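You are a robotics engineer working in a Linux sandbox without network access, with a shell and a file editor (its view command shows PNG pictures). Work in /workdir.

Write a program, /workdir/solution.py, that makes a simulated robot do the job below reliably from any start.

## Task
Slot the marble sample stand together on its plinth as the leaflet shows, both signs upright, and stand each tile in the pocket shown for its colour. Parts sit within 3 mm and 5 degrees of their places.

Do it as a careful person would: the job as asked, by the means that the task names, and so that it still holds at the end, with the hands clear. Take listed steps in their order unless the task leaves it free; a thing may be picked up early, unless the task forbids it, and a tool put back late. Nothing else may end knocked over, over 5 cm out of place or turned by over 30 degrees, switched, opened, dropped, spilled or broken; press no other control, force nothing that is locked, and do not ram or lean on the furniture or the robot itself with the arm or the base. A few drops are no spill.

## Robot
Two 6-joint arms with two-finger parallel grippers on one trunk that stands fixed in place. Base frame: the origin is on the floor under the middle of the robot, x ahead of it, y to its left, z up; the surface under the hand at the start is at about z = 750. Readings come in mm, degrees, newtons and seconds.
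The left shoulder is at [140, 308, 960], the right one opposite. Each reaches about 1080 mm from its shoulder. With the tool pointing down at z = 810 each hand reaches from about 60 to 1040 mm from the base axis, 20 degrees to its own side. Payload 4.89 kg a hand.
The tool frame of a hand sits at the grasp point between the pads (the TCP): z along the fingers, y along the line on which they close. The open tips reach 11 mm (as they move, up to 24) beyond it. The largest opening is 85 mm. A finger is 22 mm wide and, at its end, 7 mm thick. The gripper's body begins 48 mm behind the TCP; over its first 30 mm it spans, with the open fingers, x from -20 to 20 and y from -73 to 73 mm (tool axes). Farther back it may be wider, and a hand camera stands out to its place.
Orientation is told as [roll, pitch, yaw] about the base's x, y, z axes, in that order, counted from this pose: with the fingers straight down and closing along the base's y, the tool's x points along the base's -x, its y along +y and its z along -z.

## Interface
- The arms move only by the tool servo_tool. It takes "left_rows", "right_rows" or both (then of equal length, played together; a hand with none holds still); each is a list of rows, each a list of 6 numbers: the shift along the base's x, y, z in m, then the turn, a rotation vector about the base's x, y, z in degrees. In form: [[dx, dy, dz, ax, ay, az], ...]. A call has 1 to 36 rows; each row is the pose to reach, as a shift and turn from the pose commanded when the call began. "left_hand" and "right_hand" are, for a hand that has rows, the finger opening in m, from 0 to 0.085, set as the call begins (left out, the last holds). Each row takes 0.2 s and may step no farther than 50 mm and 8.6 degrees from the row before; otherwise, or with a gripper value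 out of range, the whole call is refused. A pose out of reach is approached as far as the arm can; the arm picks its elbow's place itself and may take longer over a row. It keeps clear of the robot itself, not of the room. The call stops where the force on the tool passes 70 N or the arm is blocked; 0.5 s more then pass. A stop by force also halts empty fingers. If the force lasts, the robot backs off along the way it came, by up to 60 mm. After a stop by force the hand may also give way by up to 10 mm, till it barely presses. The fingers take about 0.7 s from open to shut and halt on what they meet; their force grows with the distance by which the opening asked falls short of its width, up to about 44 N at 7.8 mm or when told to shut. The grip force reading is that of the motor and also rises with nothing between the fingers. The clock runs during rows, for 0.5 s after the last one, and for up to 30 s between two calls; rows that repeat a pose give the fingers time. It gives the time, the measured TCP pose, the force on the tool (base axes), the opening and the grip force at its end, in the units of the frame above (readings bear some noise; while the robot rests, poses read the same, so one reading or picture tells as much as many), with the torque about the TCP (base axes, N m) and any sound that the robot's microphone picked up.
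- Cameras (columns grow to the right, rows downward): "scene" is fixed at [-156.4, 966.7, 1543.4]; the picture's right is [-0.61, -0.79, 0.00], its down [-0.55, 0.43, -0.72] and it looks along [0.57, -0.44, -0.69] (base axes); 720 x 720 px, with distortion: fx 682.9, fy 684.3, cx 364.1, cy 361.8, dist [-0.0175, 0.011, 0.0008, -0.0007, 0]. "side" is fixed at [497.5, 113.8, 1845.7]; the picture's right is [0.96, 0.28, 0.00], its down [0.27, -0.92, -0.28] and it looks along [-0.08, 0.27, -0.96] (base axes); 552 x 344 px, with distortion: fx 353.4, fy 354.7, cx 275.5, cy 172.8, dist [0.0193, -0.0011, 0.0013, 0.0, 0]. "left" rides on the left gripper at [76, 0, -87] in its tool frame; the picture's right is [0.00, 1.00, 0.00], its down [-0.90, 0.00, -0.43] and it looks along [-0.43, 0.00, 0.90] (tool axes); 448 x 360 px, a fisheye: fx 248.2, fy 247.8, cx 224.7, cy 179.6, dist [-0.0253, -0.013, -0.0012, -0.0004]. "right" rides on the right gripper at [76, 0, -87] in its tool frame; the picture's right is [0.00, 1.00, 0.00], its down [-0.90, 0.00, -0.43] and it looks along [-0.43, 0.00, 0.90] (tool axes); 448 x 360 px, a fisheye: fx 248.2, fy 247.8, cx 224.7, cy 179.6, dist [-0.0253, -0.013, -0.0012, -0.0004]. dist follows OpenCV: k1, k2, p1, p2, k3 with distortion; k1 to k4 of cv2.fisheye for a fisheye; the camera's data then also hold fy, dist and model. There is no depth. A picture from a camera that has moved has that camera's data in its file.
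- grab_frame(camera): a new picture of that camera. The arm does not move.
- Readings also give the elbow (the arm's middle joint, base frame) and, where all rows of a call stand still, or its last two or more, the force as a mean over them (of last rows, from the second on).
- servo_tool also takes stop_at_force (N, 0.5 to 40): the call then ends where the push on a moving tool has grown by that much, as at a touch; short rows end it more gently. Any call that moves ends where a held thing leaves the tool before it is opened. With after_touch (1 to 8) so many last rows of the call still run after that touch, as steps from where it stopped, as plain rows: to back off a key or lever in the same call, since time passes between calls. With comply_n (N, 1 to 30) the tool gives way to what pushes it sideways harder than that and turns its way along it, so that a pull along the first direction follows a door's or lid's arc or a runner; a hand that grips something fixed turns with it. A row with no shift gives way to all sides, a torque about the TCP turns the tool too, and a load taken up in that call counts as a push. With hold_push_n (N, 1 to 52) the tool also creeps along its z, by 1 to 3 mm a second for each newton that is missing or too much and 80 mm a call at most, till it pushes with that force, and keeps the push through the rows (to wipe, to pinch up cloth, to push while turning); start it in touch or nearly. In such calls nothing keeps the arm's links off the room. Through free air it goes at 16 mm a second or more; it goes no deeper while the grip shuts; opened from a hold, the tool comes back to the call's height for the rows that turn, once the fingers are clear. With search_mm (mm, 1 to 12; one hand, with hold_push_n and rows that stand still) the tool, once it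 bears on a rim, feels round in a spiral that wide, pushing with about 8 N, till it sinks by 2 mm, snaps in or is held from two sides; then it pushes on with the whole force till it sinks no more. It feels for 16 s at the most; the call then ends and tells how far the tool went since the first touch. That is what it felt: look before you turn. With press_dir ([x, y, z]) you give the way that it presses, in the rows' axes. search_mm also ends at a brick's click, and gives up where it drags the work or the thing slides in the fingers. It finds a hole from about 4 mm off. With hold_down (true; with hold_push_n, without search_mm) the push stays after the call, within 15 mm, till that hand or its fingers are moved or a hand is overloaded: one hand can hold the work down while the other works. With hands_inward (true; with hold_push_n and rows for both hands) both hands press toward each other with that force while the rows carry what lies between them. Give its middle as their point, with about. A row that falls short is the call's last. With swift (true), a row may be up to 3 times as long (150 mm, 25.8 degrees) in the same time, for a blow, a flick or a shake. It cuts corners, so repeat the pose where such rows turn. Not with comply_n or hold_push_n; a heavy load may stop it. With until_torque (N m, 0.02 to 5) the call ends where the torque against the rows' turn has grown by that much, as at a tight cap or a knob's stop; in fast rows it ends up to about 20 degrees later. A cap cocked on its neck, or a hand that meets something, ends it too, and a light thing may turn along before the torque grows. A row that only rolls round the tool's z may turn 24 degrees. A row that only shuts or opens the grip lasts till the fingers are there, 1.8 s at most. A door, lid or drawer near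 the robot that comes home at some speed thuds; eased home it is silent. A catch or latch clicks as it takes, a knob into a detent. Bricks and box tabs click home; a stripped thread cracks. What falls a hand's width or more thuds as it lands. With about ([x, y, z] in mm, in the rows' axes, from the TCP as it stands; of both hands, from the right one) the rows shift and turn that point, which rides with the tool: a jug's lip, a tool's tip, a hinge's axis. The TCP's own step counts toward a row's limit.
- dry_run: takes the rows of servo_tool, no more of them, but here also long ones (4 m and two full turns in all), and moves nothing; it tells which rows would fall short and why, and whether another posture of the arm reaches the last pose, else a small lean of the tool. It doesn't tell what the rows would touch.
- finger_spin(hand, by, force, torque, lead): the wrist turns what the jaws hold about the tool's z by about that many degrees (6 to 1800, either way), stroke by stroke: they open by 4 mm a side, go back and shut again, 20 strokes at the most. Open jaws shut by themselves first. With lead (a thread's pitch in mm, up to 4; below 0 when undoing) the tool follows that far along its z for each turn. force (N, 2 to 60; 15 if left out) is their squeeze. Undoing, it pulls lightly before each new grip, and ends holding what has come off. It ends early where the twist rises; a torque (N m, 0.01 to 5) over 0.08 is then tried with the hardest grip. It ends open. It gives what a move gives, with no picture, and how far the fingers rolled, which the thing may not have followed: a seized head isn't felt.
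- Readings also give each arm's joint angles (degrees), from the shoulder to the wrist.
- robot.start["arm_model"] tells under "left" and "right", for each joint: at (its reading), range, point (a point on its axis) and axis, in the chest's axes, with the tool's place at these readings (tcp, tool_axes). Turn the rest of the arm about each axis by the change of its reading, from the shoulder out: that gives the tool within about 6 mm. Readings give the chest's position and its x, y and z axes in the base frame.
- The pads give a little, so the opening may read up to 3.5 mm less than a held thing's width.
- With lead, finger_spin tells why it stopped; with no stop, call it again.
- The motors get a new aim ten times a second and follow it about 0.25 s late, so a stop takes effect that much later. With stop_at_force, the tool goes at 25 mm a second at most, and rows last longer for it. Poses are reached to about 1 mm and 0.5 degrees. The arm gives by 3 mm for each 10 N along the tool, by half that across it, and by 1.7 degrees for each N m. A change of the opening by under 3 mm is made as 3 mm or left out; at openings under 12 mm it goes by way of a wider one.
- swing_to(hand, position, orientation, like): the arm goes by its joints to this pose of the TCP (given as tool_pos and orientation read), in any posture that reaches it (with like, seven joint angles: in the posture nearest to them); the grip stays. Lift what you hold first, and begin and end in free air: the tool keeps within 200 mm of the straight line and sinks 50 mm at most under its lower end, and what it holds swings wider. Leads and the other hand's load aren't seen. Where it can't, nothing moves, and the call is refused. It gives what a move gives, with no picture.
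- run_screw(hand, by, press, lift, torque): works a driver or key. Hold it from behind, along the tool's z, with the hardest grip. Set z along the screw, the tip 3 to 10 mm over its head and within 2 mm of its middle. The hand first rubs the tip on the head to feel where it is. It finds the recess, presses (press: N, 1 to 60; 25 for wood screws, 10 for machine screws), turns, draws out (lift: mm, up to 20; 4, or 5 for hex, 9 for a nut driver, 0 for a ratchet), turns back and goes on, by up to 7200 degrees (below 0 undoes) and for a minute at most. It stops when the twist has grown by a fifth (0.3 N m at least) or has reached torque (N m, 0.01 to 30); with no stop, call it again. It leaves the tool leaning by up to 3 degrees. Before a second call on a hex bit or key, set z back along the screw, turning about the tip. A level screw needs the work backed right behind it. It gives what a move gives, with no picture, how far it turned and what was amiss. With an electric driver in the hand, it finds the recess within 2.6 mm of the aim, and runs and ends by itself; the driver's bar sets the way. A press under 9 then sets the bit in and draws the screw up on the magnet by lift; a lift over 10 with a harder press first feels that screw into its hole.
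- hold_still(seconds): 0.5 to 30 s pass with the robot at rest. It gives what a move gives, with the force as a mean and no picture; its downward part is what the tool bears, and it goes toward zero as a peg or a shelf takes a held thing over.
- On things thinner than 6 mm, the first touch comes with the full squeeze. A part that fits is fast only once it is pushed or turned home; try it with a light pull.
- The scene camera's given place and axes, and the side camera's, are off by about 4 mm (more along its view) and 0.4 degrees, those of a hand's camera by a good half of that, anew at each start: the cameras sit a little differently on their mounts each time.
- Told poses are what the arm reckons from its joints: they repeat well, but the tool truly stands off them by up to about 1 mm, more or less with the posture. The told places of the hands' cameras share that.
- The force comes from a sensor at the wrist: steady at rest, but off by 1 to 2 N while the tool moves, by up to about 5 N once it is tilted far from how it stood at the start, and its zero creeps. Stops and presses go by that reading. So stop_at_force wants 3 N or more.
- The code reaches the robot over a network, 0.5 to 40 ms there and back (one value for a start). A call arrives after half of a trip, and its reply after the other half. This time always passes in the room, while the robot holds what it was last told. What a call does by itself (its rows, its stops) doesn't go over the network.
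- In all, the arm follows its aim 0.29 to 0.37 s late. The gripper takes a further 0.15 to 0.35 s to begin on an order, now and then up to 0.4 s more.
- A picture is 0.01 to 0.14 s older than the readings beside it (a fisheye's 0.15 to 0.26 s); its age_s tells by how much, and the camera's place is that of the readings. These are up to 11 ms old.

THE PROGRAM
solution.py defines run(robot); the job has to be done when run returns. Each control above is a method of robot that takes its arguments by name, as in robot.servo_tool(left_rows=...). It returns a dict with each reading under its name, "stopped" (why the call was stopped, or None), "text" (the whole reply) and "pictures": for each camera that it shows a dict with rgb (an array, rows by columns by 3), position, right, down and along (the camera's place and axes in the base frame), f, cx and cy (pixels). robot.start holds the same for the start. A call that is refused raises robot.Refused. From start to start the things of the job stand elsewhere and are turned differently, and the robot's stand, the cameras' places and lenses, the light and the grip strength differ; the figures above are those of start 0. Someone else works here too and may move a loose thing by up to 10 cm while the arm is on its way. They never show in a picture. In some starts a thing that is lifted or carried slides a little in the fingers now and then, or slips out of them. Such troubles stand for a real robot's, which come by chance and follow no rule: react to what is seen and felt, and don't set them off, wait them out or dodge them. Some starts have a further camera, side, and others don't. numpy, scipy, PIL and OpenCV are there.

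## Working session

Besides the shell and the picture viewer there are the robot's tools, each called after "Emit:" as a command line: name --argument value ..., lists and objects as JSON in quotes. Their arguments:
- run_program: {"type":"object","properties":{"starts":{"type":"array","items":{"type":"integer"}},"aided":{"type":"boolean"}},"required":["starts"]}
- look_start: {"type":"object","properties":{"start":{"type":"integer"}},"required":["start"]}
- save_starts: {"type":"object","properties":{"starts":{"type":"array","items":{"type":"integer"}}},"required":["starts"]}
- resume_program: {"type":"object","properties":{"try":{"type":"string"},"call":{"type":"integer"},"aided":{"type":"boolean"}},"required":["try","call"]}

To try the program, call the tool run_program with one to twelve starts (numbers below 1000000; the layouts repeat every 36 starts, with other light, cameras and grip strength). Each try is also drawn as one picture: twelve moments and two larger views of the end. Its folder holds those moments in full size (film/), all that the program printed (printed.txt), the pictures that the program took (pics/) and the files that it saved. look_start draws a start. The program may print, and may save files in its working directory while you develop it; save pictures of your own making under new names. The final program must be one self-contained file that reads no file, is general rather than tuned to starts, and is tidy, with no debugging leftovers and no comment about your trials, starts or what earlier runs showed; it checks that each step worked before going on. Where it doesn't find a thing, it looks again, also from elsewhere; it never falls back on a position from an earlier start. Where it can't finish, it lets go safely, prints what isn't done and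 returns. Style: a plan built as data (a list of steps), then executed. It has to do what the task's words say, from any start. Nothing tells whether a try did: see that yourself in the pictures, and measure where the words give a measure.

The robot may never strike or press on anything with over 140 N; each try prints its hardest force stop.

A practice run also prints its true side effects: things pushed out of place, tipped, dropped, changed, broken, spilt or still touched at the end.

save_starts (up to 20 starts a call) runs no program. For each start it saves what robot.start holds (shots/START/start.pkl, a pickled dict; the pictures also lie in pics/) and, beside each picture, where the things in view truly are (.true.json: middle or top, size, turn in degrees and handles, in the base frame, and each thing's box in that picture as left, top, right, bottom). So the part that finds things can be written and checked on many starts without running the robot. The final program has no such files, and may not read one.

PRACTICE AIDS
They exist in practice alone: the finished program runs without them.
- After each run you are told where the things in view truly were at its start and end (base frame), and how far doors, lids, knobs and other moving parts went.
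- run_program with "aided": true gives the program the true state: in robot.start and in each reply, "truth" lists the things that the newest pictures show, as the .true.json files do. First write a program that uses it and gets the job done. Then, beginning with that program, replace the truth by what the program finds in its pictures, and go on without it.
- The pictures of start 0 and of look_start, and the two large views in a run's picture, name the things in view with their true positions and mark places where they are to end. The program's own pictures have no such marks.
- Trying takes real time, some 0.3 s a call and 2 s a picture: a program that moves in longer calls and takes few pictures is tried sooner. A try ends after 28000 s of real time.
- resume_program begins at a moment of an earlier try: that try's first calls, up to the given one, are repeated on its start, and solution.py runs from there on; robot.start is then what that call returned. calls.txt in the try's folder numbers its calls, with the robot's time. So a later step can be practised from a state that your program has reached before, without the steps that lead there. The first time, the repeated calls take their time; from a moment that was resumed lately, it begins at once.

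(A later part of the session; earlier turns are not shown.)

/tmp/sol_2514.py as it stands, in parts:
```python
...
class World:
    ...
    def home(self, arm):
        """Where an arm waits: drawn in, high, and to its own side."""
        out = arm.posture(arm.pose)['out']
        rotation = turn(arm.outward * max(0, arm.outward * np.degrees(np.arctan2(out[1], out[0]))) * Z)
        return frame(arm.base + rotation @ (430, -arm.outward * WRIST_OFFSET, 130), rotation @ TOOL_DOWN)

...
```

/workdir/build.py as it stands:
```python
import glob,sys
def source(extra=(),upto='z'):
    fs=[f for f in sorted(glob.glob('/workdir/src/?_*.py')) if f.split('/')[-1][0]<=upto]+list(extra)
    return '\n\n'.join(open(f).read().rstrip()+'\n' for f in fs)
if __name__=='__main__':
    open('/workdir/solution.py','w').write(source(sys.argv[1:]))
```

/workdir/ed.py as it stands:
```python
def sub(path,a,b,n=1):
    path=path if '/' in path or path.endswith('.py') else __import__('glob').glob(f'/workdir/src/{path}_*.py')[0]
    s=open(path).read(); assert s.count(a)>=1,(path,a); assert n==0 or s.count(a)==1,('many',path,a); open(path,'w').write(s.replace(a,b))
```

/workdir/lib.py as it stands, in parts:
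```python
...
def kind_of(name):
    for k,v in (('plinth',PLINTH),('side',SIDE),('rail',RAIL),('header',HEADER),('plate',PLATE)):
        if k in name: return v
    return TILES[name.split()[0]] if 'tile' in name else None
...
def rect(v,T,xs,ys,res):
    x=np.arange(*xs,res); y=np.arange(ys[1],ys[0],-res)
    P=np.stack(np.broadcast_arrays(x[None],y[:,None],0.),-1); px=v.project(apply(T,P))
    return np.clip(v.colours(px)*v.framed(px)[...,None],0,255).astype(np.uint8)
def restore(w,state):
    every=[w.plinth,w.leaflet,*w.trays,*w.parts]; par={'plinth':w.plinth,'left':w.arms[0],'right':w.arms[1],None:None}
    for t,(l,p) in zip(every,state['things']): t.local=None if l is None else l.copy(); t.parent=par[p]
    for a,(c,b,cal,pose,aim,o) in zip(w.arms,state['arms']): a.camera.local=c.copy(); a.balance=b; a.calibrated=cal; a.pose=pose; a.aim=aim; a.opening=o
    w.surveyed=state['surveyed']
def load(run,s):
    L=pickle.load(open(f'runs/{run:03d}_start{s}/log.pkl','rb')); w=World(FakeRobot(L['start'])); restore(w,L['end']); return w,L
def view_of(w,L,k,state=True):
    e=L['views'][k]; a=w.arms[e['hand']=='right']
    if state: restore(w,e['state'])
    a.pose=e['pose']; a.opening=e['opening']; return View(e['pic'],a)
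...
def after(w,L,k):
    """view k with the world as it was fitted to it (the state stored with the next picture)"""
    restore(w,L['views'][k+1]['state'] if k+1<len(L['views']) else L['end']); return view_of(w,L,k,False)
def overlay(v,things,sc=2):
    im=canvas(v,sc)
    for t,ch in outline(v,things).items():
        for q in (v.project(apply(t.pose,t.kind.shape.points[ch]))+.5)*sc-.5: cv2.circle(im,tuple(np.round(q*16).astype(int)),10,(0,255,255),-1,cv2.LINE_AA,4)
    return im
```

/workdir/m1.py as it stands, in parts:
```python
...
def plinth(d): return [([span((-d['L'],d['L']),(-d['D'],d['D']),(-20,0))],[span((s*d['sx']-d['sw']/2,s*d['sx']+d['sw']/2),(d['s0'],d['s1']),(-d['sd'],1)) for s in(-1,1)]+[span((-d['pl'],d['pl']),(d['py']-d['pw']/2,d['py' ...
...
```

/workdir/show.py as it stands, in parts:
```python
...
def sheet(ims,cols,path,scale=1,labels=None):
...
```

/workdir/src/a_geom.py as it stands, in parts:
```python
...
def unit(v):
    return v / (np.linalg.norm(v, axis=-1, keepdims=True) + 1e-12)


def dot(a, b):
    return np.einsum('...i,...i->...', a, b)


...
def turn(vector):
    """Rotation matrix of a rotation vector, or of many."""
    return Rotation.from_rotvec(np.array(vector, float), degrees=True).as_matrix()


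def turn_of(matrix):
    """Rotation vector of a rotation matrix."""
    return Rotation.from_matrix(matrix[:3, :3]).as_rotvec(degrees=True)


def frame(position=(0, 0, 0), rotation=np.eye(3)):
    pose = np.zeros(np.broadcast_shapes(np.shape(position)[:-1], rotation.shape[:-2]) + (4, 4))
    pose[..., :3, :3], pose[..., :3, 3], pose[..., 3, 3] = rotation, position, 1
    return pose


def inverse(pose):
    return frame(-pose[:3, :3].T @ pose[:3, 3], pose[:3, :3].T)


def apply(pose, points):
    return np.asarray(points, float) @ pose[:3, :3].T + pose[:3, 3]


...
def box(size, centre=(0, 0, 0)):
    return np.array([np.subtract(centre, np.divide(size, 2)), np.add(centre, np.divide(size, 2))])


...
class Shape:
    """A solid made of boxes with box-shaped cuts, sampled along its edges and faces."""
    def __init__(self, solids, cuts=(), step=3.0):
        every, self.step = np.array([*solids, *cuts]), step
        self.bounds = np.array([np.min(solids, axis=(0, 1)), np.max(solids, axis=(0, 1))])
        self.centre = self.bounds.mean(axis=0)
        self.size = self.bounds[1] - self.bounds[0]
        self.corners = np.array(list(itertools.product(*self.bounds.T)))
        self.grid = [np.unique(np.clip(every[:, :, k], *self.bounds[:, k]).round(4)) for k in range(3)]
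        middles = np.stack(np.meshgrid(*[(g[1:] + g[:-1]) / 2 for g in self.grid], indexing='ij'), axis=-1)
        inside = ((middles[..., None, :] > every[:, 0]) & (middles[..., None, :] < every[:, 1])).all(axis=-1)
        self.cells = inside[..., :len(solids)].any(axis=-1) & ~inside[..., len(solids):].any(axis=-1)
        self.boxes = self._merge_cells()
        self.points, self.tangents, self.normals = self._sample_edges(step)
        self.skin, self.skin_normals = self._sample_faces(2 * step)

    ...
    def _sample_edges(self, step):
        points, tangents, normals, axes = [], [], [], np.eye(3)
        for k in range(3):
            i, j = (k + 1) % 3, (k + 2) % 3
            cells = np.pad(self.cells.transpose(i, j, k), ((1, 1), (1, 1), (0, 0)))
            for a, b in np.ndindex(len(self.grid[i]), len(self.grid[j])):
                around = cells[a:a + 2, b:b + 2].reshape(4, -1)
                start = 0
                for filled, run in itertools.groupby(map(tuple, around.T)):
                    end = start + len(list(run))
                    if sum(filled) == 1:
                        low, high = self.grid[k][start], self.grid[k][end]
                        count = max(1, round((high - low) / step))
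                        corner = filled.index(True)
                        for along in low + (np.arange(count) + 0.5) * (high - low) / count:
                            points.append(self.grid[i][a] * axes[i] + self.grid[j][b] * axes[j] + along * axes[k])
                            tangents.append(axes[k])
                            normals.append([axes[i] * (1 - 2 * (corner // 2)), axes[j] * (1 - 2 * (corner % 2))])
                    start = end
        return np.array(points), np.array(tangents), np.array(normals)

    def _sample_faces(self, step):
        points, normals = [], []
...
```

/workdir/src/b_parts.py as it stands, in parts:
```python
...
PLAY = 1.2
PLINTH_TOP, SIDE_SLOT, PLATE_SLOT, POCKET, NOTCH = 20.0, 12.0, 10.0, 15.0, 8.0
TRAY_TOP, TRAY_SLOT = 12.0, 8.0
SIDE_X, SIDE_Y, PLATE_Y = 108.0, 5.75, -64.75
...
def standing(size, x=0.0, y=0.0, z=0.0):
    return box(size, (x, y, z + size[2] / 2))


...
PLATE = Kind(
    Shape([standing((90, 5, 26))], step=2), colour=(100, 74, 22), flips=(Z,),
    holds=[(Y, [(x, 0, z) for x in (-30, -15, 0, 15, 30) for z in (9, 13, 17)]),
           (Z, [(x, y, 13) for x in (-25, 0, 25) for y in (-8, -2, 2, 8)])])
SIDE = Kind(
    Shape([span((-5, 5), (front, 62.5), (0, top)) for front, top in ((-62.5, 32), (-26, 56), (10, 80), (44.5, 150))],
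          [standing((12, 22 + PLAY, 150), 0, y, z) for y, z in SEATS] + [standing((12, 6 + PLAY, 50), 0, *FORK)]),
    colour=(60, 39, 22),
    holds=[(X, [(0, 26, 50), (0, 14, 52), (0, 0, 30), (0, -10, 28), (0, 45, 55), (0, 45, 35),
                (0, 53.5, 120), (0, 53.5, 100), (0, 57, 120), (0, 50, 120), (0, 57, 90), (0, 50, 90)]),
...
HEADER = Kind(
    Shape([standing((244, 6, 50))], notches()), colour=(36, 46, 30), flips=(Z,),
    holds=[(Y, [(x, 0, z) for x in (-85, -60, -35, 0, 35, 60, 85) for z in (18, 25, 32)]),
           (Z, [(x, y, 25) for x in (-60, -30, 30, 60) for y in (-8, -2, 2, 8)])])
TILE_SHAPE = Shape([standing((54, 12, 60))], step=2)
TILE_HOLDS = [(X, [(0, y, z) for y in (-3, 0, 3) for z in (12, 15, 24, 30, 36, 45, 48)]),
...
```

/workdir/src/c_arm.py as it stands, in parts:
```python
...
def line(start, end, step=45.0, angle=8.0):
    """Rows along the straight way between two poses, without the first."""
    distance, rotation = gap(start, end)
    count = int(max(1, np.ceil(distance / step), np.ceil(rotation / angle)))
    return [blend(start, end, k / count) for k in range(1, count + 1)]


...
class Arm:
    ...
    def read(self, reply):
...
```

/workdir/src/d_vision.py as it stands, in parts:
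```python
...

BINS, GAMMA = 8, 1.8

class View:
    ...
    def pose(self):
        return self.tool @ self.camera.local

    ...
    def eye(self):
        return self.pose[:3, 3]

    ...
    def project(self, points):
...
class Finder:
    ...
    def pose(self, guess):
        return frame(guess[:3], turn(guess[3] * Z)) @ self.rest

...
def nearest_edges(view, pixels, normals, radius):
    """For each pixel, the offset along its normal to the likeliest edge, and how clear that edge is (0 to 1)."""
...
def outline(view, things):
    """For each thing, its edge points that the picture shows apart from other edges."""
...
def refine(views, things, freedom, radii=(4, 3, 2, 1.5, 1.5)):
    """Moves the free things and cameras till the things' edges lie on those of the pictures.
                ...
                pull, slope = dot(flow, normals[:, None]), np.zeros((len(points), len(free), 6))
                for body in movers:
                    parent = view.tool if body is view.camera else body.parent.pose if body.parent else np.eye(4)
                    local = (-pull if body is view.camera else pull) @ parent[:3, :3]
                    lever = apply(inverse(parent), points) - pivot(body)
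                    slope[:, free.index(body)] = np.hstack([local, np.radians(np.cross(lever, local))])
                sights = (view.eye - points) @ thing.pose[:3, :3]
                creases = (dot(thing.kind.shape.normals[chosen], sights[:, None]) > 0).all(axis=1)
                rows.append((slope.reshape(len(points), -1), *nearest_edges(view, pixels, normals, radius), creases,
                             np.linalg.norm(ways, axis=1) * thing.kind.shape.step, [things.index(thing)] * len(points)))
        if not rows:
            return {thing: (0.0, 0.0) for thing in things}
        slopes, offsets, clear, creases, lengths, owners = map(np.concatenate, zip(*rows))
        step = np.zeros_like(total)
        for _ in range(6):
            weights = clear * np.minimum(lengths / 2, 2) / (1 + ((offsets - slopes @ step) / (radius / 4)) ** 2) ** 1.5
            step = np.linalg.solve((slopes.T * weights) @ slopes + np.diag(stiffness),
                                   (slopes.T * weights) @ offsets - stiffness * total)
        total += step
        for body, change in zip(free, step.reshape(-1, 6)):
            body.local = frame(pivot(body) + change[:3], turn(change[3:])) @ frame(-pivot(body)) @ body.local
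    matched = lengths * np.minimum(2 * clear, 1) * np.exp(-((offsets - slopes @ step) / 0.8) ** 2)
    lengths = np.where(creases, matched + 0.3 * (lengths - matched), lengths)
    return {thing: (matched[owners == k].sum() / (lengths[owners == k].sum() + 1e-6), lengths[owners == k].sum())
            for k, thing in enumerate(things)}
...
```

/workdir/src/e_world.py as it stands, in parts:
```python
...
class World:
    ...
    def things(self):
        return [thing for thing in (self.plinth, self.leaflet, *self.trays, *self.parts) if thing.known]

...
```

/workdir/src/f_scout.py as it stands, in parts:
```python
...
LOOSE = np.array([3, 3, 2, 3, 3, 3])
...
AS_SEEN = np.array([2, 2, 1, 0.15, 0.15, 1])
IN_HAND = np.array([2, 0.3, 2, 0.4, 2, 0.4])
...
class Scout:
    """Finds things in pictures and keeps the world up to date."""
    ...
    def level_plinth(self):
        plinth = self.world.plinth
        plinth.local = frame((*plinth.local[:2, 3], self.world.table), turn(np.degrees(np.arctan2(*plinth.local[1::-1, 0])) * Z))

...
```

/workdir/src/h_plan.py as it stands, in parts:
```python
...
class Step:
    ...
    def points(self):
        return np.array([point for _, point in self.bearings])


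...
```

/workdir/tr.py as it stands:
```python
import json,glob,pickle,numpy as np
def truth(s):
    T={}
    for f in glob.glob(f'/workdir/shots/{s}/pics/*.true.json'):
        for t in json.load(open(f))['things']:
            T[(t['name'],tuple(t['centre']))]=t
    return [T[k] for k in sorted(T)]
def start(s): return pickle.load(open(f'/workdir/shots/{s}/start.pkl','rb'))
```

View /workdir/v/a.png

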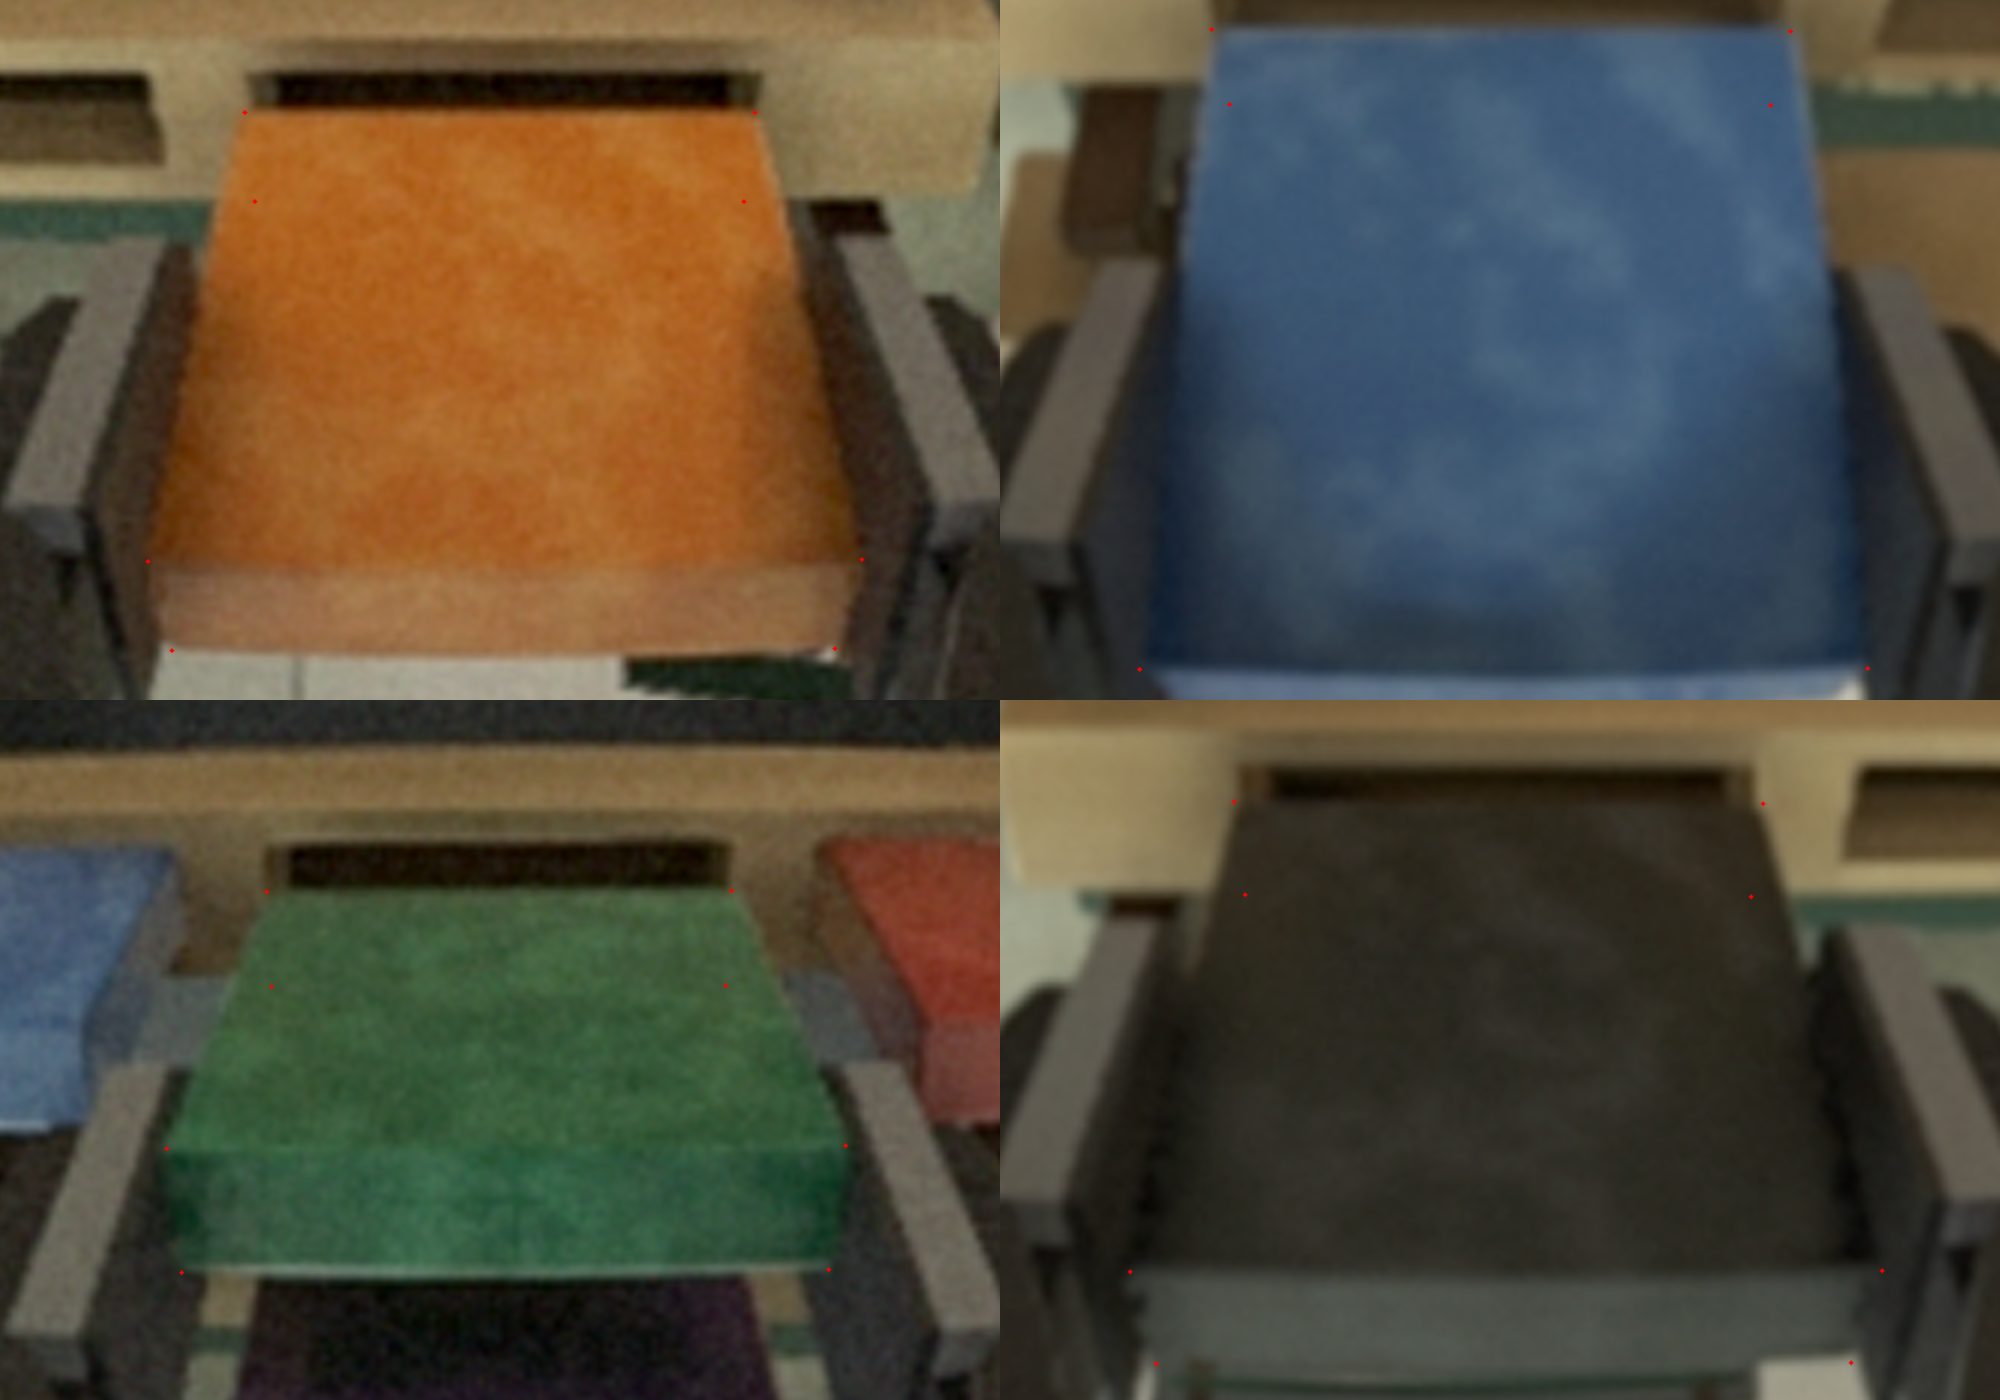

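```bash
cd /workdir && cat > _b.py <<'E'
from lib import *
import collections
def homes(w,L,s):
    restore(w,L['views'][14]['state']); T=tr.truth(s); home={}
    for p in w.parts:
        c=[x for x in T if kind_of(x['name']) is p.kind]
        if not c: home[p]=p.local.copy(); home[p][2,3]=754; continue
        x=min(c,key=lambda x:np.linalg.norm(p.centre-x['centre'])); yaw=np.degrees(np.arctan2(*p.local[1::-1,0])); home[p]=frame((0,0,0),turn(yaw*Z)); home[p][:3,3]=x['centre']-apply(home[p],p.kind.shape.centre)
    return home
R=collections.defaultdict(list); H=collections.defaultdict(list)
for s in (1,17):
    w,L=load(12,s); home=homes(w,L,s); ref={}
    for k in range(len(L['views'])):
        v=view_of(w,L,k)
        if not w.surveyed: continue
        parts=[p for p in w.parts if p.known and p.parent is None]
        for p in parts: p.local=home[p]
        for p in parts:
            if np.linalg.norm(apply(inverse(v.tool),p.centre)[:2])<45 and np.linalg.norm(p.centre-v.eye)<260:
                r=refine([v],w.things,{p:LOOSE},(3,2,1.5,1.5))[p]; d=inverse(home[p])@p.local; R[p.name.split()[-1]].append([*(apply(d,p.kind.shape.centre)-p.kind.shape.centre),*turn_of(d),r[0]]); p.local=home[p]
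        for p in w.parts:
            if p.parent in w.arms:
                if p not in ref: ref[p]=[p.local.copy(),0]
                ref[p][1]+=1
                if ref[p][1]<=2 and p.kind is not HEADER and p.kind is not PLATE:
                    p.local=ref[p][0]; r=refine([v],w.things,{p:IN_HAND,w.plinth:AS_SEEN})[p]; d=inverse(ref[p][0])@p.local; H[p.name.split()[-1]].append([*d[:3,3],*turn_of(d),r[0]])
for name,D in (('loose',R),('held',H)):
    for k,r in D.items(): r=np.array(r); print(name,k,len(r),'mean',r.mean(0),'sd',r.std(0))
E
python _b.py
python - <<'E'
from ed import sub
sub('a','''        self.points, self.tangents, self.normals = self._sample_edges(step)''','''        self.points, self.tangents, self.normals, self.lines = self._sample_edges(step)''')
sub('a','''        points, tangents, normals, axes = [], [], [], np.eye(3)
        for k in range(3):''','''        points, tangents, normals, lines, axes = [], [], [], [], np.eye(3)
        for k in range(3):''')
sub('a','''                        corner = filled.index(True)
''','''                        corner = filled.index(True)
                        lines += [len(lines)] * count
''')
sub('a','return np.array(points), np.array(tangents), np.array(normals)\n\n    def _sample_faces','return np.array(points), np.array(tangents), np.array(normals), np.array(lines)\n\n    def _sample_faces')
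sub('b','TILE_SHAPE = Shape([standing((54, 12, 60))], step=2)','TILE_SHAPE = Shape([box(np.subtract((54, 12, 60), 2 * TILE_BEVEL), (0, 0, 30))], step=2)')
sub('b','TRAY_TOP, TRAY_SLOT = 12.0, 8.0','TRAY_TOP, TRAY_SLOT, TILE_BEVEL = 12.0, 8.0, 0.35')
sub('b','20.0, 12.0, 10.0, 15.0, 8.0','20.0, 12.0, 10.0, 13.0, 8.0')
sub('d','''                rows.append((slope.reshape(len(points), -1), *nearest_edges(view, pixels, normals, radius), creases,
                             np.linalg.norm(ways, axis=1) * thing.kind.shape.step, [things.index(thing)] * len(points)))''',
'''                rows.append((slope.reshape(len(points), -1), *nearest_edges(view, pixels, normals, radius), creases,
                             np.linalg.norm(ways, axis=1) * thing.kind.shape.step, [things.index(thing)] * len(points),
                             thing.kind.shape.lines[chosen] + 1j * len(rows)))''')
sub('d','''        slopes, offsets, clear, creases, lengths, owners = map(np.concatenate, zip(*rows))
        step = np.zeros_like(total)
        for _ in range(6):
            weights = clear * np.minimum(lengths / 2, 2) / (1 + ((offsets - slopes @ step) / (radius / 4)) ** 2) ** 1.5
''','''        slopes, offsets, clear, creases, lengths, owners, lines = map(np.concatenate, zip(*rows))
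        lines, trust = np.unique(lines, return_inverse=True)[1], clear * np.minimum(lengths / 2, 2)
        trust /= 1 + np.bincount(lines, trust)[lines] * EDGE_BIAS ** 2
        step = np.zeros_like(total)
        for _ in range(6):
            weights = trust / (1 + ((offsets - slopes @ step) / (radius / 4)) ** 2) ** 1.5
''')
sub('d','BINS, GAMMA = 8, 1.8','BINS, GAMMA, EDGE_BIAS = 8, 1.8, 0.25')
E
echo; python _b.py
```

```text
loose plate 1 mean [-0.08  0.02 -0.19  0.13  0.77  0.07  0.75] sd [0. 0. 0. 0. 0. 0. 0.]
loose side 6 mean [ 0.31 -0.38 -0.58  0.73  0.01  0.35  0.79] sd [0.52 0.31 0.43 0.34 0.27 0.75 0.03]
loose rail 9 mean [-0.   -0.02  0.07  0.03 -0.01 -0.05  0.9 ] sd [0.36 0.34 0.38 0.43 0.2  0.06 0.02]
loose sign 4 mean [ 0.01  0.15 -0.64 -0.07  0.04 -0.08  0.75] sd [0.19 0.11 0.34 0.08 0.45 0.19 0.08]
loose tile 16 mean [-0.12  0.06 -2.07 -1.39 -0.04 -0.01  0.8 ] sd [0.37 1.05 0.95 1.66 0.43 0.57 0.07]
held side 8 mean [-0.04  1.47 -0.31  0.47  0.07 -0.06  0.7 ] sd [0.23 0.96 0.63 0.67 0.04 0.08 0.05]
held rail 12 mean [-0.03 -0.07 -0.33 -0.02 -0.13 -0.05  0.84] sd [0.32 0.18 0.73 0.05 0.42 0.04 0.05]
held tile 18 mean [ 0.1   2.05 -0.5   0.77 -0.04 -0.03  0.77] sd [0.25 1.18 0.98 1.44 0.12 0.07 0.06]

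loose plate 1 mean [-0.02  0.03 -0.23 -0.06  0.7  -0.14  0.76] sd [0. 0. 0. 0. 0. 0. 0.]
loose side 6 mean [ 0.3  -0.39 -0.57  0.72  0.01  0.32  0.79] sd [0.53 0.32 0.4  0.35 0.27 0.74 0.03]
loose rail 9 mean [ 0.02 -0.01  0.03  0.06  0.02 -0.05  0.9 ] sd [0.32 0.34 0.46 0.22 0.28 0.06 0.02]
loose sign 4 mean [-0.06  0.18 -0.04 -0.11 -0.14 -0.03  0.77] sd [0.1  0.1  0.05 0.07 0.22 0.26 0.04]
loose tile 16 mean [-0.08 -0.27 -0.25 -0.2   0.02  0.03  0.86] sd [0.36 0.31 0.41 0.41 0.24 0.49 0.08]
held side 8 mean [-0.03  1.3  -0.18  0.44  0.05 -0.05  0.69] sd [0.23 0.83 0.55 0.65 0.05 0.08 0.06]
held rail 12 mean [-0.05 -0.06 -0.25 -0.02 -0.05 -0.05  0.82] sd [0.3  0.15 0.72 0.04 0.41 0.03 0.05]
held tile 18 mean [ 0.04  0.79  0.74  0.67 -0.02 -0.02  0.76] sd [0.12 1.32 0.72 1.45 0.06 0.04 0.09]
```

```bash
cd /workdir && cat > _a.py <<'E'
from lib import *
w,L=load(12,1); ims=[]
for k,k0 in ((21,21),(27,27),(28,27),(29,27)):
    view_of(w,L,k0); p=[p for p in w.parts if p.parent in w.arms][0]; ref=p.local.copy()
    v=view_of(w,L,k); p.local=ref; v.rgb=255*(v.rgb/255)**.6
    a=overlay(v,[p],4); ims.append(a[0:1300,660:1140])
sheet(ims,4,'v/a.png')
E
python _a.py
```

```text
(no output)
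```

View /workdir/v/a.png

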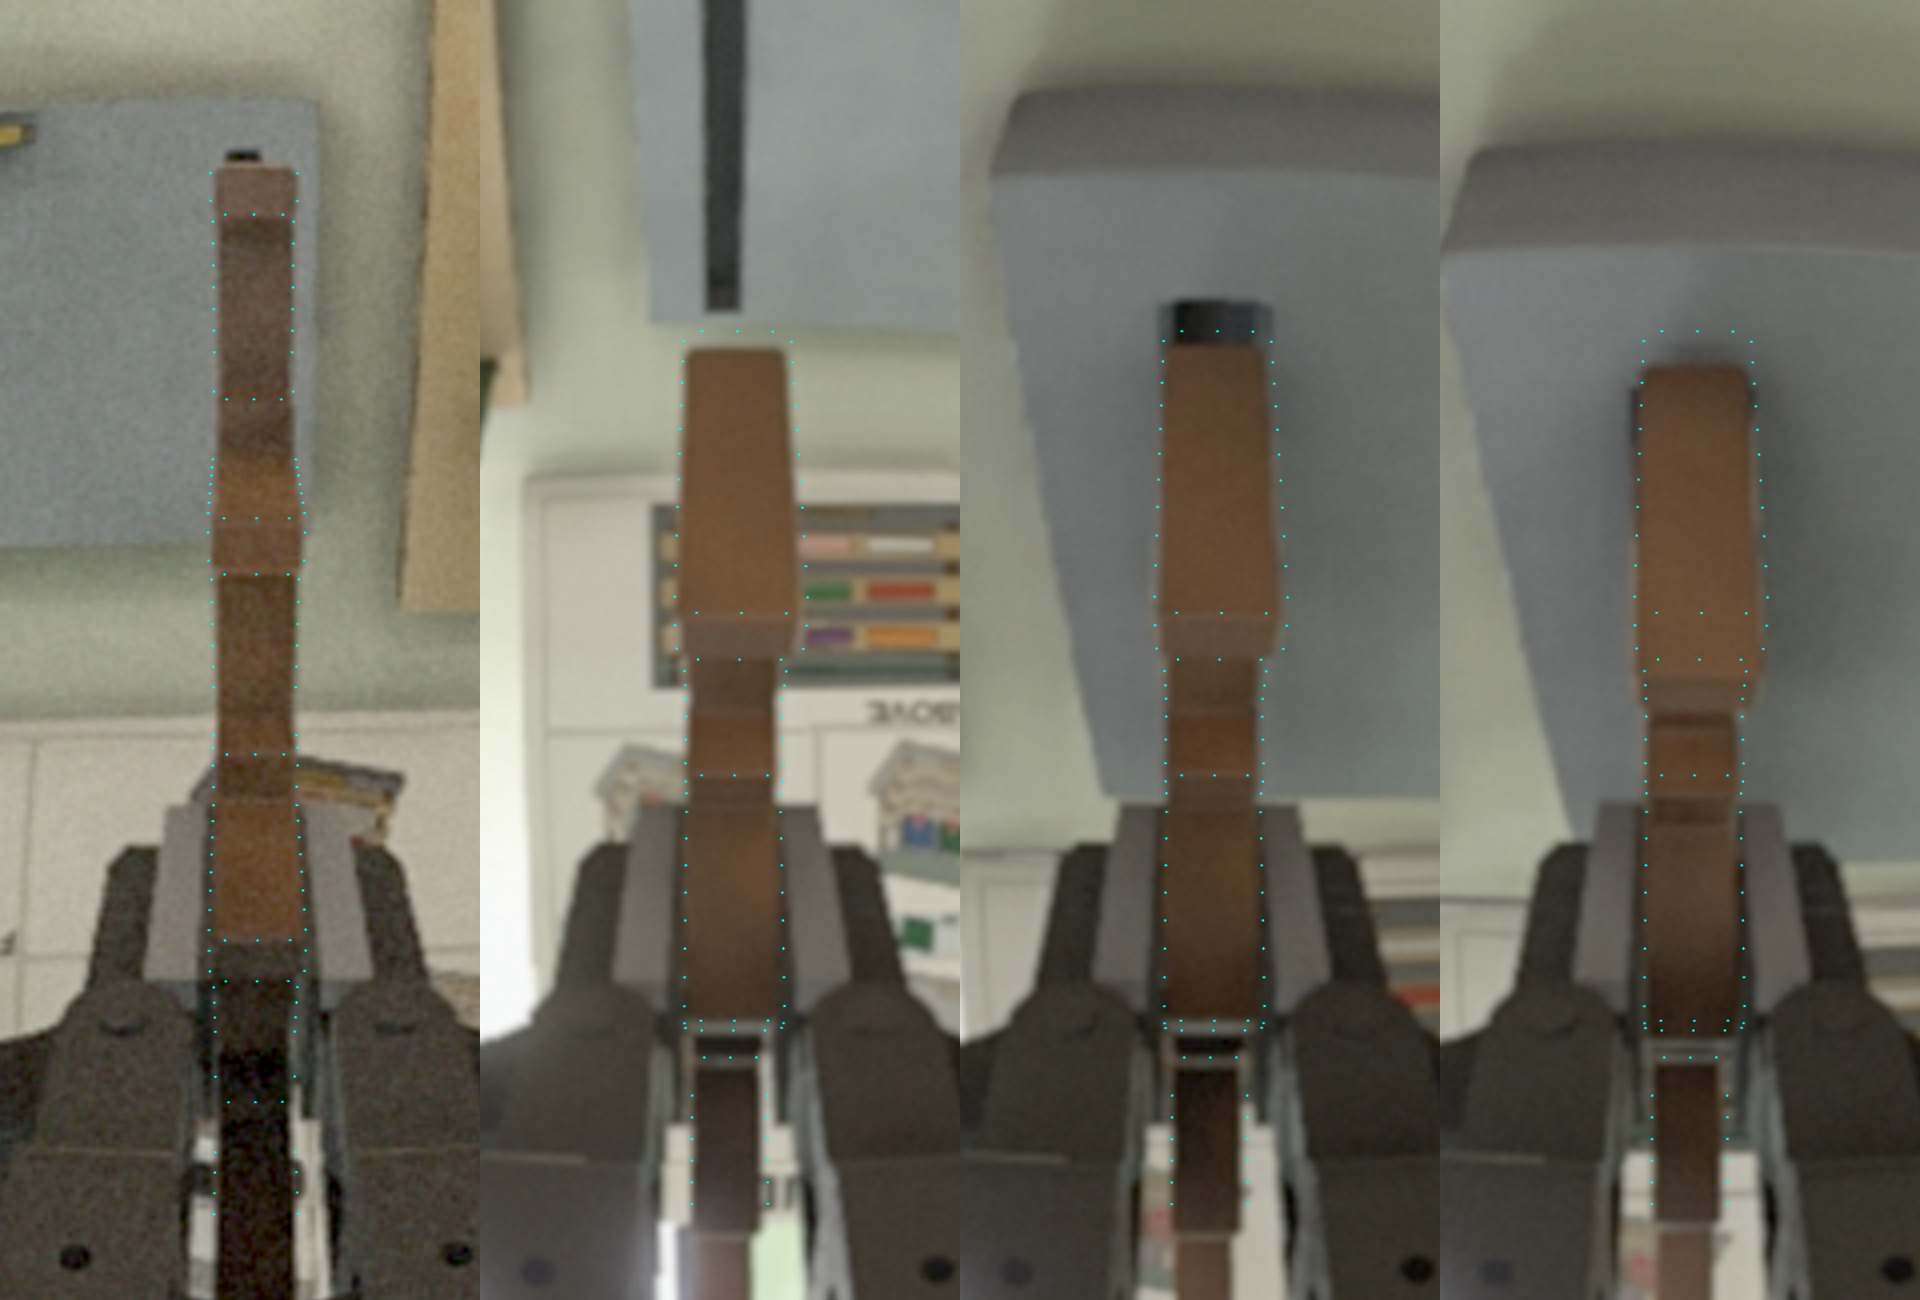

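```bash
cd /workdir && cat > _a.py <<'E'
from lib import *
def edges(v,w,p,rad=5):
    ch=outline(v,w.things)[p]; sh=p.kind.shape; o=[]
    for l in np.unique(sh.lines[ch]):
        c=ch[sh.lines[ch]==l]; P=apply(p.pose,sh.points[c]); R=p.pose[:3,:3]; px=v.project(P); way=unit(v.project(P+.1*sh.tangents[c]@R.T)-px); n=way[:,::-1]*(-1,1)
        fr=dot(sh.normals[c],((v.eye-P)@R)[:,None])>0; out=sh.normals[c].sum(1)@R.T; g=dot(v.project(P+.1*out)-px,n)
        off,cl=nearest_edges(v,px,n*np.sign(g)[:,None],rad); mm=np.linalg.norm(P[0]-v.eye)/248
        if len(c)>=2 and np.median(cl)>.3: o.append(f"{'xyz'[sh.tangents[c[0]].argmax()]}{'c' if fr.all() else 's'}{tuple(sh.points[c].mean(0).round().astype(int).tolist())}:{np.median(off)*mm:+.1f}".replace(' ',''))
    print('   ',' '.join(o))
for s,ks in ((1,((21,21),(27,27),(28,27))),(17,((28,28),(29,28),(34,34)))):
  w,L=load(12,s)
  for k,k0 in ks:
    view_of(w,L,k0); p=[p for p in w.parts if p.parent in w.arms]
    if not p: print(k,'none'); continue
    p=p[0]; ref=p.local.copy()
    v=view_of(w,L,k); p.local=ref; print(s,k,p.name,'eye',apply(inverse(p.pose),v.eye)); edges(v,w,p)
    r=refine([v],w.things,{p:IN_HAND})[p]; d=inverse(ref)@p.local; print('  fit',d[:3,3],turn_of(d),round(r[0],2)); edges(v,w,p,2.5)
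E
python _a.py
```

```text
1 21 side eye [  1.45 -63.71 150.94]
    xs(0,-56,32):+0.3 xc(0,-32,32):-0.3 xc(0,-26,56):-0.9 xs(0,-20,56):+0.0 xc(0,4,56):-0.3 xc(0,10,80):+0.2 xs(0,16,80):-0.4 xc(0,40,80):+0.3 ys(-5,-45,24):+0.1 ys(5,-45,24):-0.5 ys(-5,-59,32):-0.1 ys(5,-59,32):-0.5 ys(-5,-8,48):-0.0 ys(5,-8,48):-0.3 ys(-5,7,56):-0.5 ys(5,-23,56):-0.3 ys(5,7,56):-0.1 ys(-5,31,72):-0.4 ys(5,31,72):+0.3 ys(-5,13,80):+1.8 ys(5,13,80):+1.4 zs(-5,-26,42):-0.2 zs(-5,4,53):+0.0 zs(-5,10,68):+1.2 zs(-5,44,89):+0.5 zs(5,-26,46):-0.4 zs(5,4,53):-0.3 zs(5,10,68):+1.2 zs(5,44,89):-0.2
  fit [-0.18  1.03 -0.54] [ 0.59  0.13 -0.21] 0.71
    xs(0,-56,32):-0.3 xc(0,-32,32):+0.0 xs(0,-20,56):-0.1 xc(0,4,56):-0.2 xc(0,10,80):+0.4 xs(0,16,80):-0.3 xc(0,40,80):+0.1 ys(-5,-45,24):-0.2 ys(5,-45,24):-0.2 ys(-5,-59,32):-0.3 ys(5,-59,32):-0.0 ys(-5,-8,48):-0.1 ys(5,-8,48):-0.2 ys(-5,7,56):-0.5 ys(5,-23,56):-0.2 ys(5,7,56):-0.0 ys(-5,31,72):-0.3 ys(5,31,72):+0.2 ys(-5,13,80):-0.2 ys(5,13,80):-0.4 zs(-5,-26,41):-0.3 zs(-5,4,53):+0.0 zs(-5,10,68):-0.1 zs(-5,44,89):+0.7 zs(5,-26,46):-0.2 zs(5,4,53):-0.2 zs(5,10,68):+0.5 zs(5,44,89):-0.1
1 27 side eye [   1.81 -124.48   72.22]
    xc(0,-62,32):+0.6 xc(0,-32,32):+0.2 xc(0,-26,56):+0.2 xs(0,-20,56):+0.2 xc(0,4,56):-0.1 ys(-5,-37,24):-0.5 ys(5,-37,24):-0.3 ys(-5,-59,32):-0.3 ys(-5,-29,32):-0.4 ys(5,-59,32):-0.4 ys(5,-29,32):+0.1 ys(-5,-23,56):-0.8 ys(5,-23,56):-0.0 zs(-5,-62,16):-0.5 zs(-5,-32,28):-0.4 zs(-5,-26,44):+0.9 zs(-5,10,68):-0.6 zs(5,-62,16):-0.0 zs(5,-32,28):+0.1 zs(5,-26,44):+1.5 zs(5,10,68):+0.3
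  fit [ 0.28  1.64 -0.15] [ 0.07  0.02 -0.12] 0.64
    xs(0,-62,0):-0.4 xc(0,-62,32):-0.0 xc(0,-32,32):-0.3 xc(0,-26,56):+0.1 xs(0,-20,56):+0.2 xc(0,4,56):-0.1 ys(-5,-37,24):-0.2 ys(5,-37,24):-0.2 ys(-5,-59,32):+0.2 ys(-5,-29,32):-0.2 ys(5,-59,32):-0.4 ys(5,-29,32):-0.2 ys(-5,-23,56):-0.5 ys(5,-23,56):-0.2 zs(-5,-62,16):-0.1 zs(-5,-32,28):-0.1 zs(-5,-26,44):-0.2 zs(-5,10,68):-0.2 zs(5,-62,16):-0.1 zs(5,-32,28):-0.0 zs(5,-26,44):+0.0 zs(5,10,68):+0.0
1 28 side eye [   1.81 -124.48   72.22]
    xs(0,-62,0):-1.5 xc(0,-32,32):+0.2 xc(0,-26,56):+0.2 xs(0,-20,56):+0.2 xc(2,4,56):-0.0 ys(-5,-37,24):-0.5 ys(5,-37,24):-0.1 ys(-5,-59,32):-0.7 ys(-5,-29,32):-0.4 ys(5,-59,32):-0.3 ys(5,-29,32):+0.1 ys(-5,-23,56):-0.7 ys(5,-23,56):+0.0 zs(-5,-62,17):-0.6 zs(-5,-32,28):-0.4 zs(-5,-26,44):+0.9 zs(-5,10,68):-0.5 zs(5,-62,17):-0.2 zs(5,-32,28):+0.2 zs(5,-26,44):+1.3 zs(5,10,68):+0.3
  fit [0.25 3.27 0.85] [2.03 0.02 0.05] 0.63
    xs(0,-62,0):-0.0 xc(0,-32,32):-0.4 xc(0,-26,56):+0.1 xs(0,-20,56):-0.1 xc(2,4,56):+0.1 ys(-5,-38,24):-0.1 ys(5,-37,24):-0.3 ys(-5,-59,32):-0.2 ys(-5,-29,32):-0.1 ys(5,-29,32):-0.1 ys(-5,-23,56):-0.5 zs(-5,-62,19):-0.0 zs(-5,-32,28):+0.0 zs(-5,-26,44):-0.2 zs(-5,10,68):-0.2 zs(5,-62,16):-0.4 zs(5,-32,28):-0.0 zs(5,-26,44):+0.1 zs(5,10,68):+0.0
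28 none
29 none
34 none
```

```bash
cd /workdir && cat > _a.py <<'E'
from lib import *
w,L=load(12,1); ims=[]
view_of(w,L,27); p=[p for p in w.parts if p.parent in w.arms][0]; ref=p.local.copy()
for k in (27,28,29):
    v=view_of(w,L,k); p.local=ref; v.rgb=255*(v.rgb/255)**.6
    im=rect(v,p.pose@frame((0,-62.5,0),np.array([X,Z,-Y]).T),(-12,12),(-8,44),0.05)
    for z in (0,32): cv2.line(im,(0,int((44-z)/.05)),(120,int((44-z)/.05)),(0,255,255),1)
    for x in (-5,5): cv2.line(im,(int((x+12)/.05),940),(int((x+12)/.05),1040),(0,255,255),1)
    ims.append(im)
v=view_of(w,L,26); p=[q for q in w.parts if q.kind is SIDE and q.parent is None][0]; v=after(w,L,26) if 0 else v; v.rgb=255*(v.rgb/255)**.6
ims.append(rect(v,p.pose@frame((0,-62.5,0),np.array([X,Z,-Y]).T),(-12,12),(-8,44),0.05))
sheet(ims,4,'v/a.png')
E
python _a.py
```

```text
(no output)
```

View /workdir/v/a.png

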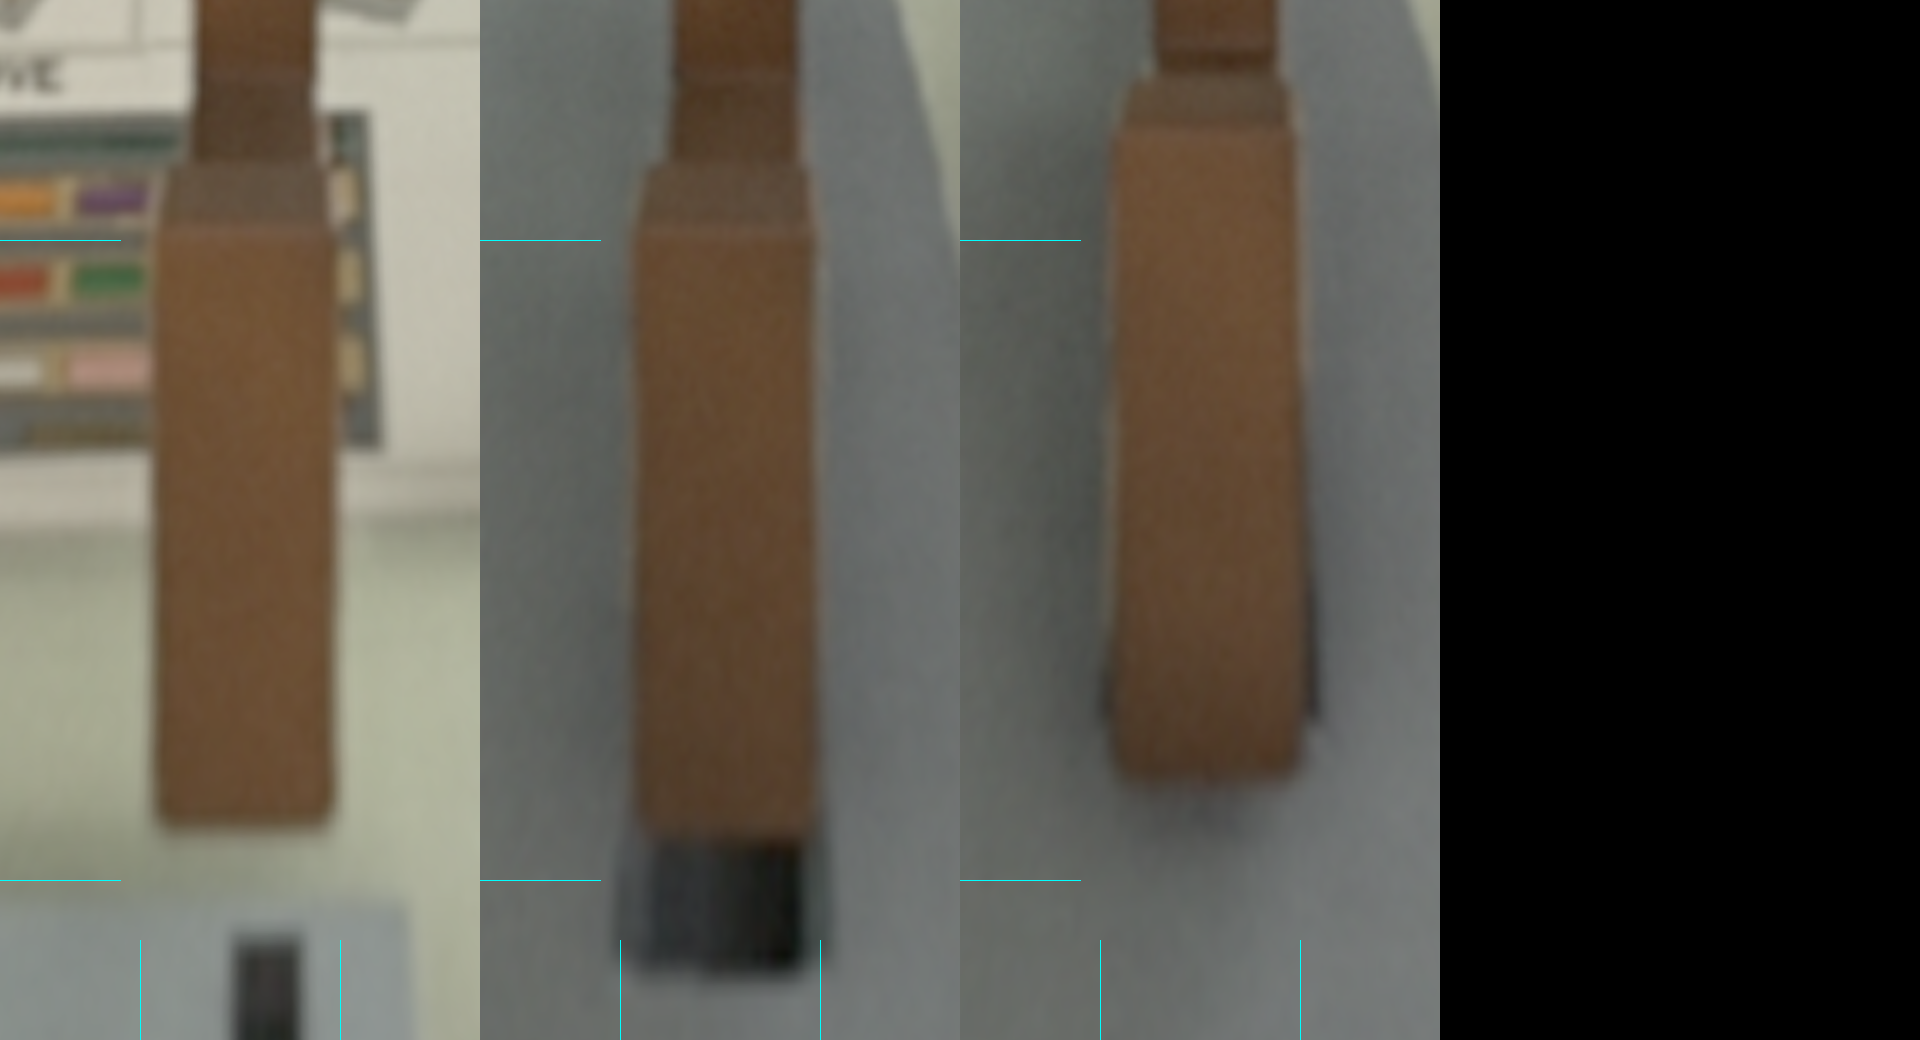

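```bash
cd /workdir && cat > _a.py <<'E'
from lib import *
import collections
exec(open('_b.py').read().split('R=coll')[0])
D=collections.defaultdict(list)
for s in (1,17):
    w,L=load(12,s); home=homes(w,L,s)
    for k in range(len(L['views'])):
        v=view_of(w,L,k)
        if not w.surveyed: continue
        parts=[p for p in w.parts if p.known and p.parent is None]
        for p in parts: p.local=home[p]
        near=[p for p in parts if np.linalg.norm(p.centre-v.eye)<230]
        if np.linalg.norm(w.plinth.centre-v.eye)<260 and k<40:
            Scout(w).level_plinth(); near.append(w.plinth)
        if not near: continue
        r=refine([v],w.things,{p:np.array([1,1,.01,.01,.01,.5]) for p in near},(2,1.5,1.5)); out=outline(v,w.things)
        for p in near:
            if r[p][1]<100 or r[p][0]<.5: continue
            c=out[p]; sh=p.kind.shape; R=p.pose[:3,:3]; P=apply(p.pose,sh.points[c]); px=v.project(P); way=unit(v.project(P+.1*sh.tangents[c]@R.T)-px); n=way[:,::-1]*(-1,1)
            e=(v.eye-P)@R; e=unit(e-sh.tangents[c]*dot(e,sh.tangents[c])[:,None]); f=dot(sh.normals[c],e[:,None]); sil=f.min(1)<0
            o=(sh.normals[c]*np.abs(f[:,::-1])[...,None]).sum(1); g=dot(v.project(P+.1*o@R.T)-px,n)/.1
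            off,cl=nearest_edges(v,px,n*np.sign(g)[:,None],3); ok=sil&(cl>.5)&(np.abs(g)>1)
            D[p.name.split()[-1]]+=list(zip((np.abs(f).sum(1)-1)[ok],(off/np.abs(g))[ok],np.abs(g)[ok]))
for k,d in D.items():
    d=np.array(d); print(k,' '.join(f'{a:.2f}-{b:.2f}:{np.median(d[m,1]):+.2f}({m.sum()})' for a,b in ((0,.08),(.08,.2),(.2,.32),(.32,.42)) for m in [(d[:,0]>=a)&(d[:,0]<b)] if m.sum()>10),'| by scale',' '.join(f'{a}:{np.median(d[m,1]):+.2f}' for a,b in ((1,1.3),(1.3,1.8),(1.8,4)) for m in [(d[:,2]>=a)&(d[:,2]<b)] if m.sum()>10))
E
python _a.py
```

```text
plinth 0.00-0.08:-0.01(458) 0.08-0.20:-0.17(1130) 0.20-0.32:-0.14(2045) 0.32-0.42:-0.21(1083) | by scale 1:-0.20 1.3:-0.09 1.8:-0.05
side 0.00-0.08:+0.04(711) 0.08-0.20:-0.02(81) 0.20-0.32:-0.24(94) 0.32-0.42:-0.42(124) | by scale 1:+0.02 1.3:-0.05 1.8:-0.27
plate 0.00-0.08:+0.01(88) | by scale 1.3:-0.08 1.8:+0.25
rail 0.00-0.08:+0.04(908) 0.08-0.20:-0.03(703) 0.20-0.32:-0.11(221) 0.32-0.42:-0.08(313) | by scale 1:+0.04 1.3:-0.02 1.8:-0.02
tile 0.00-0.08:-0.07(91) 0.08-0.20:+0.01(1049) 0.20-0.32:-0.00(1627) 0.32-0.42:-0.07(4499) | by scale 1:-0.07 1.3:-0.04 1.8:-0.02
sign 0.00-0.08:-0.09(557) | by scale 1:-0.09 1.3:-0.12 1.8:-0.04
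```

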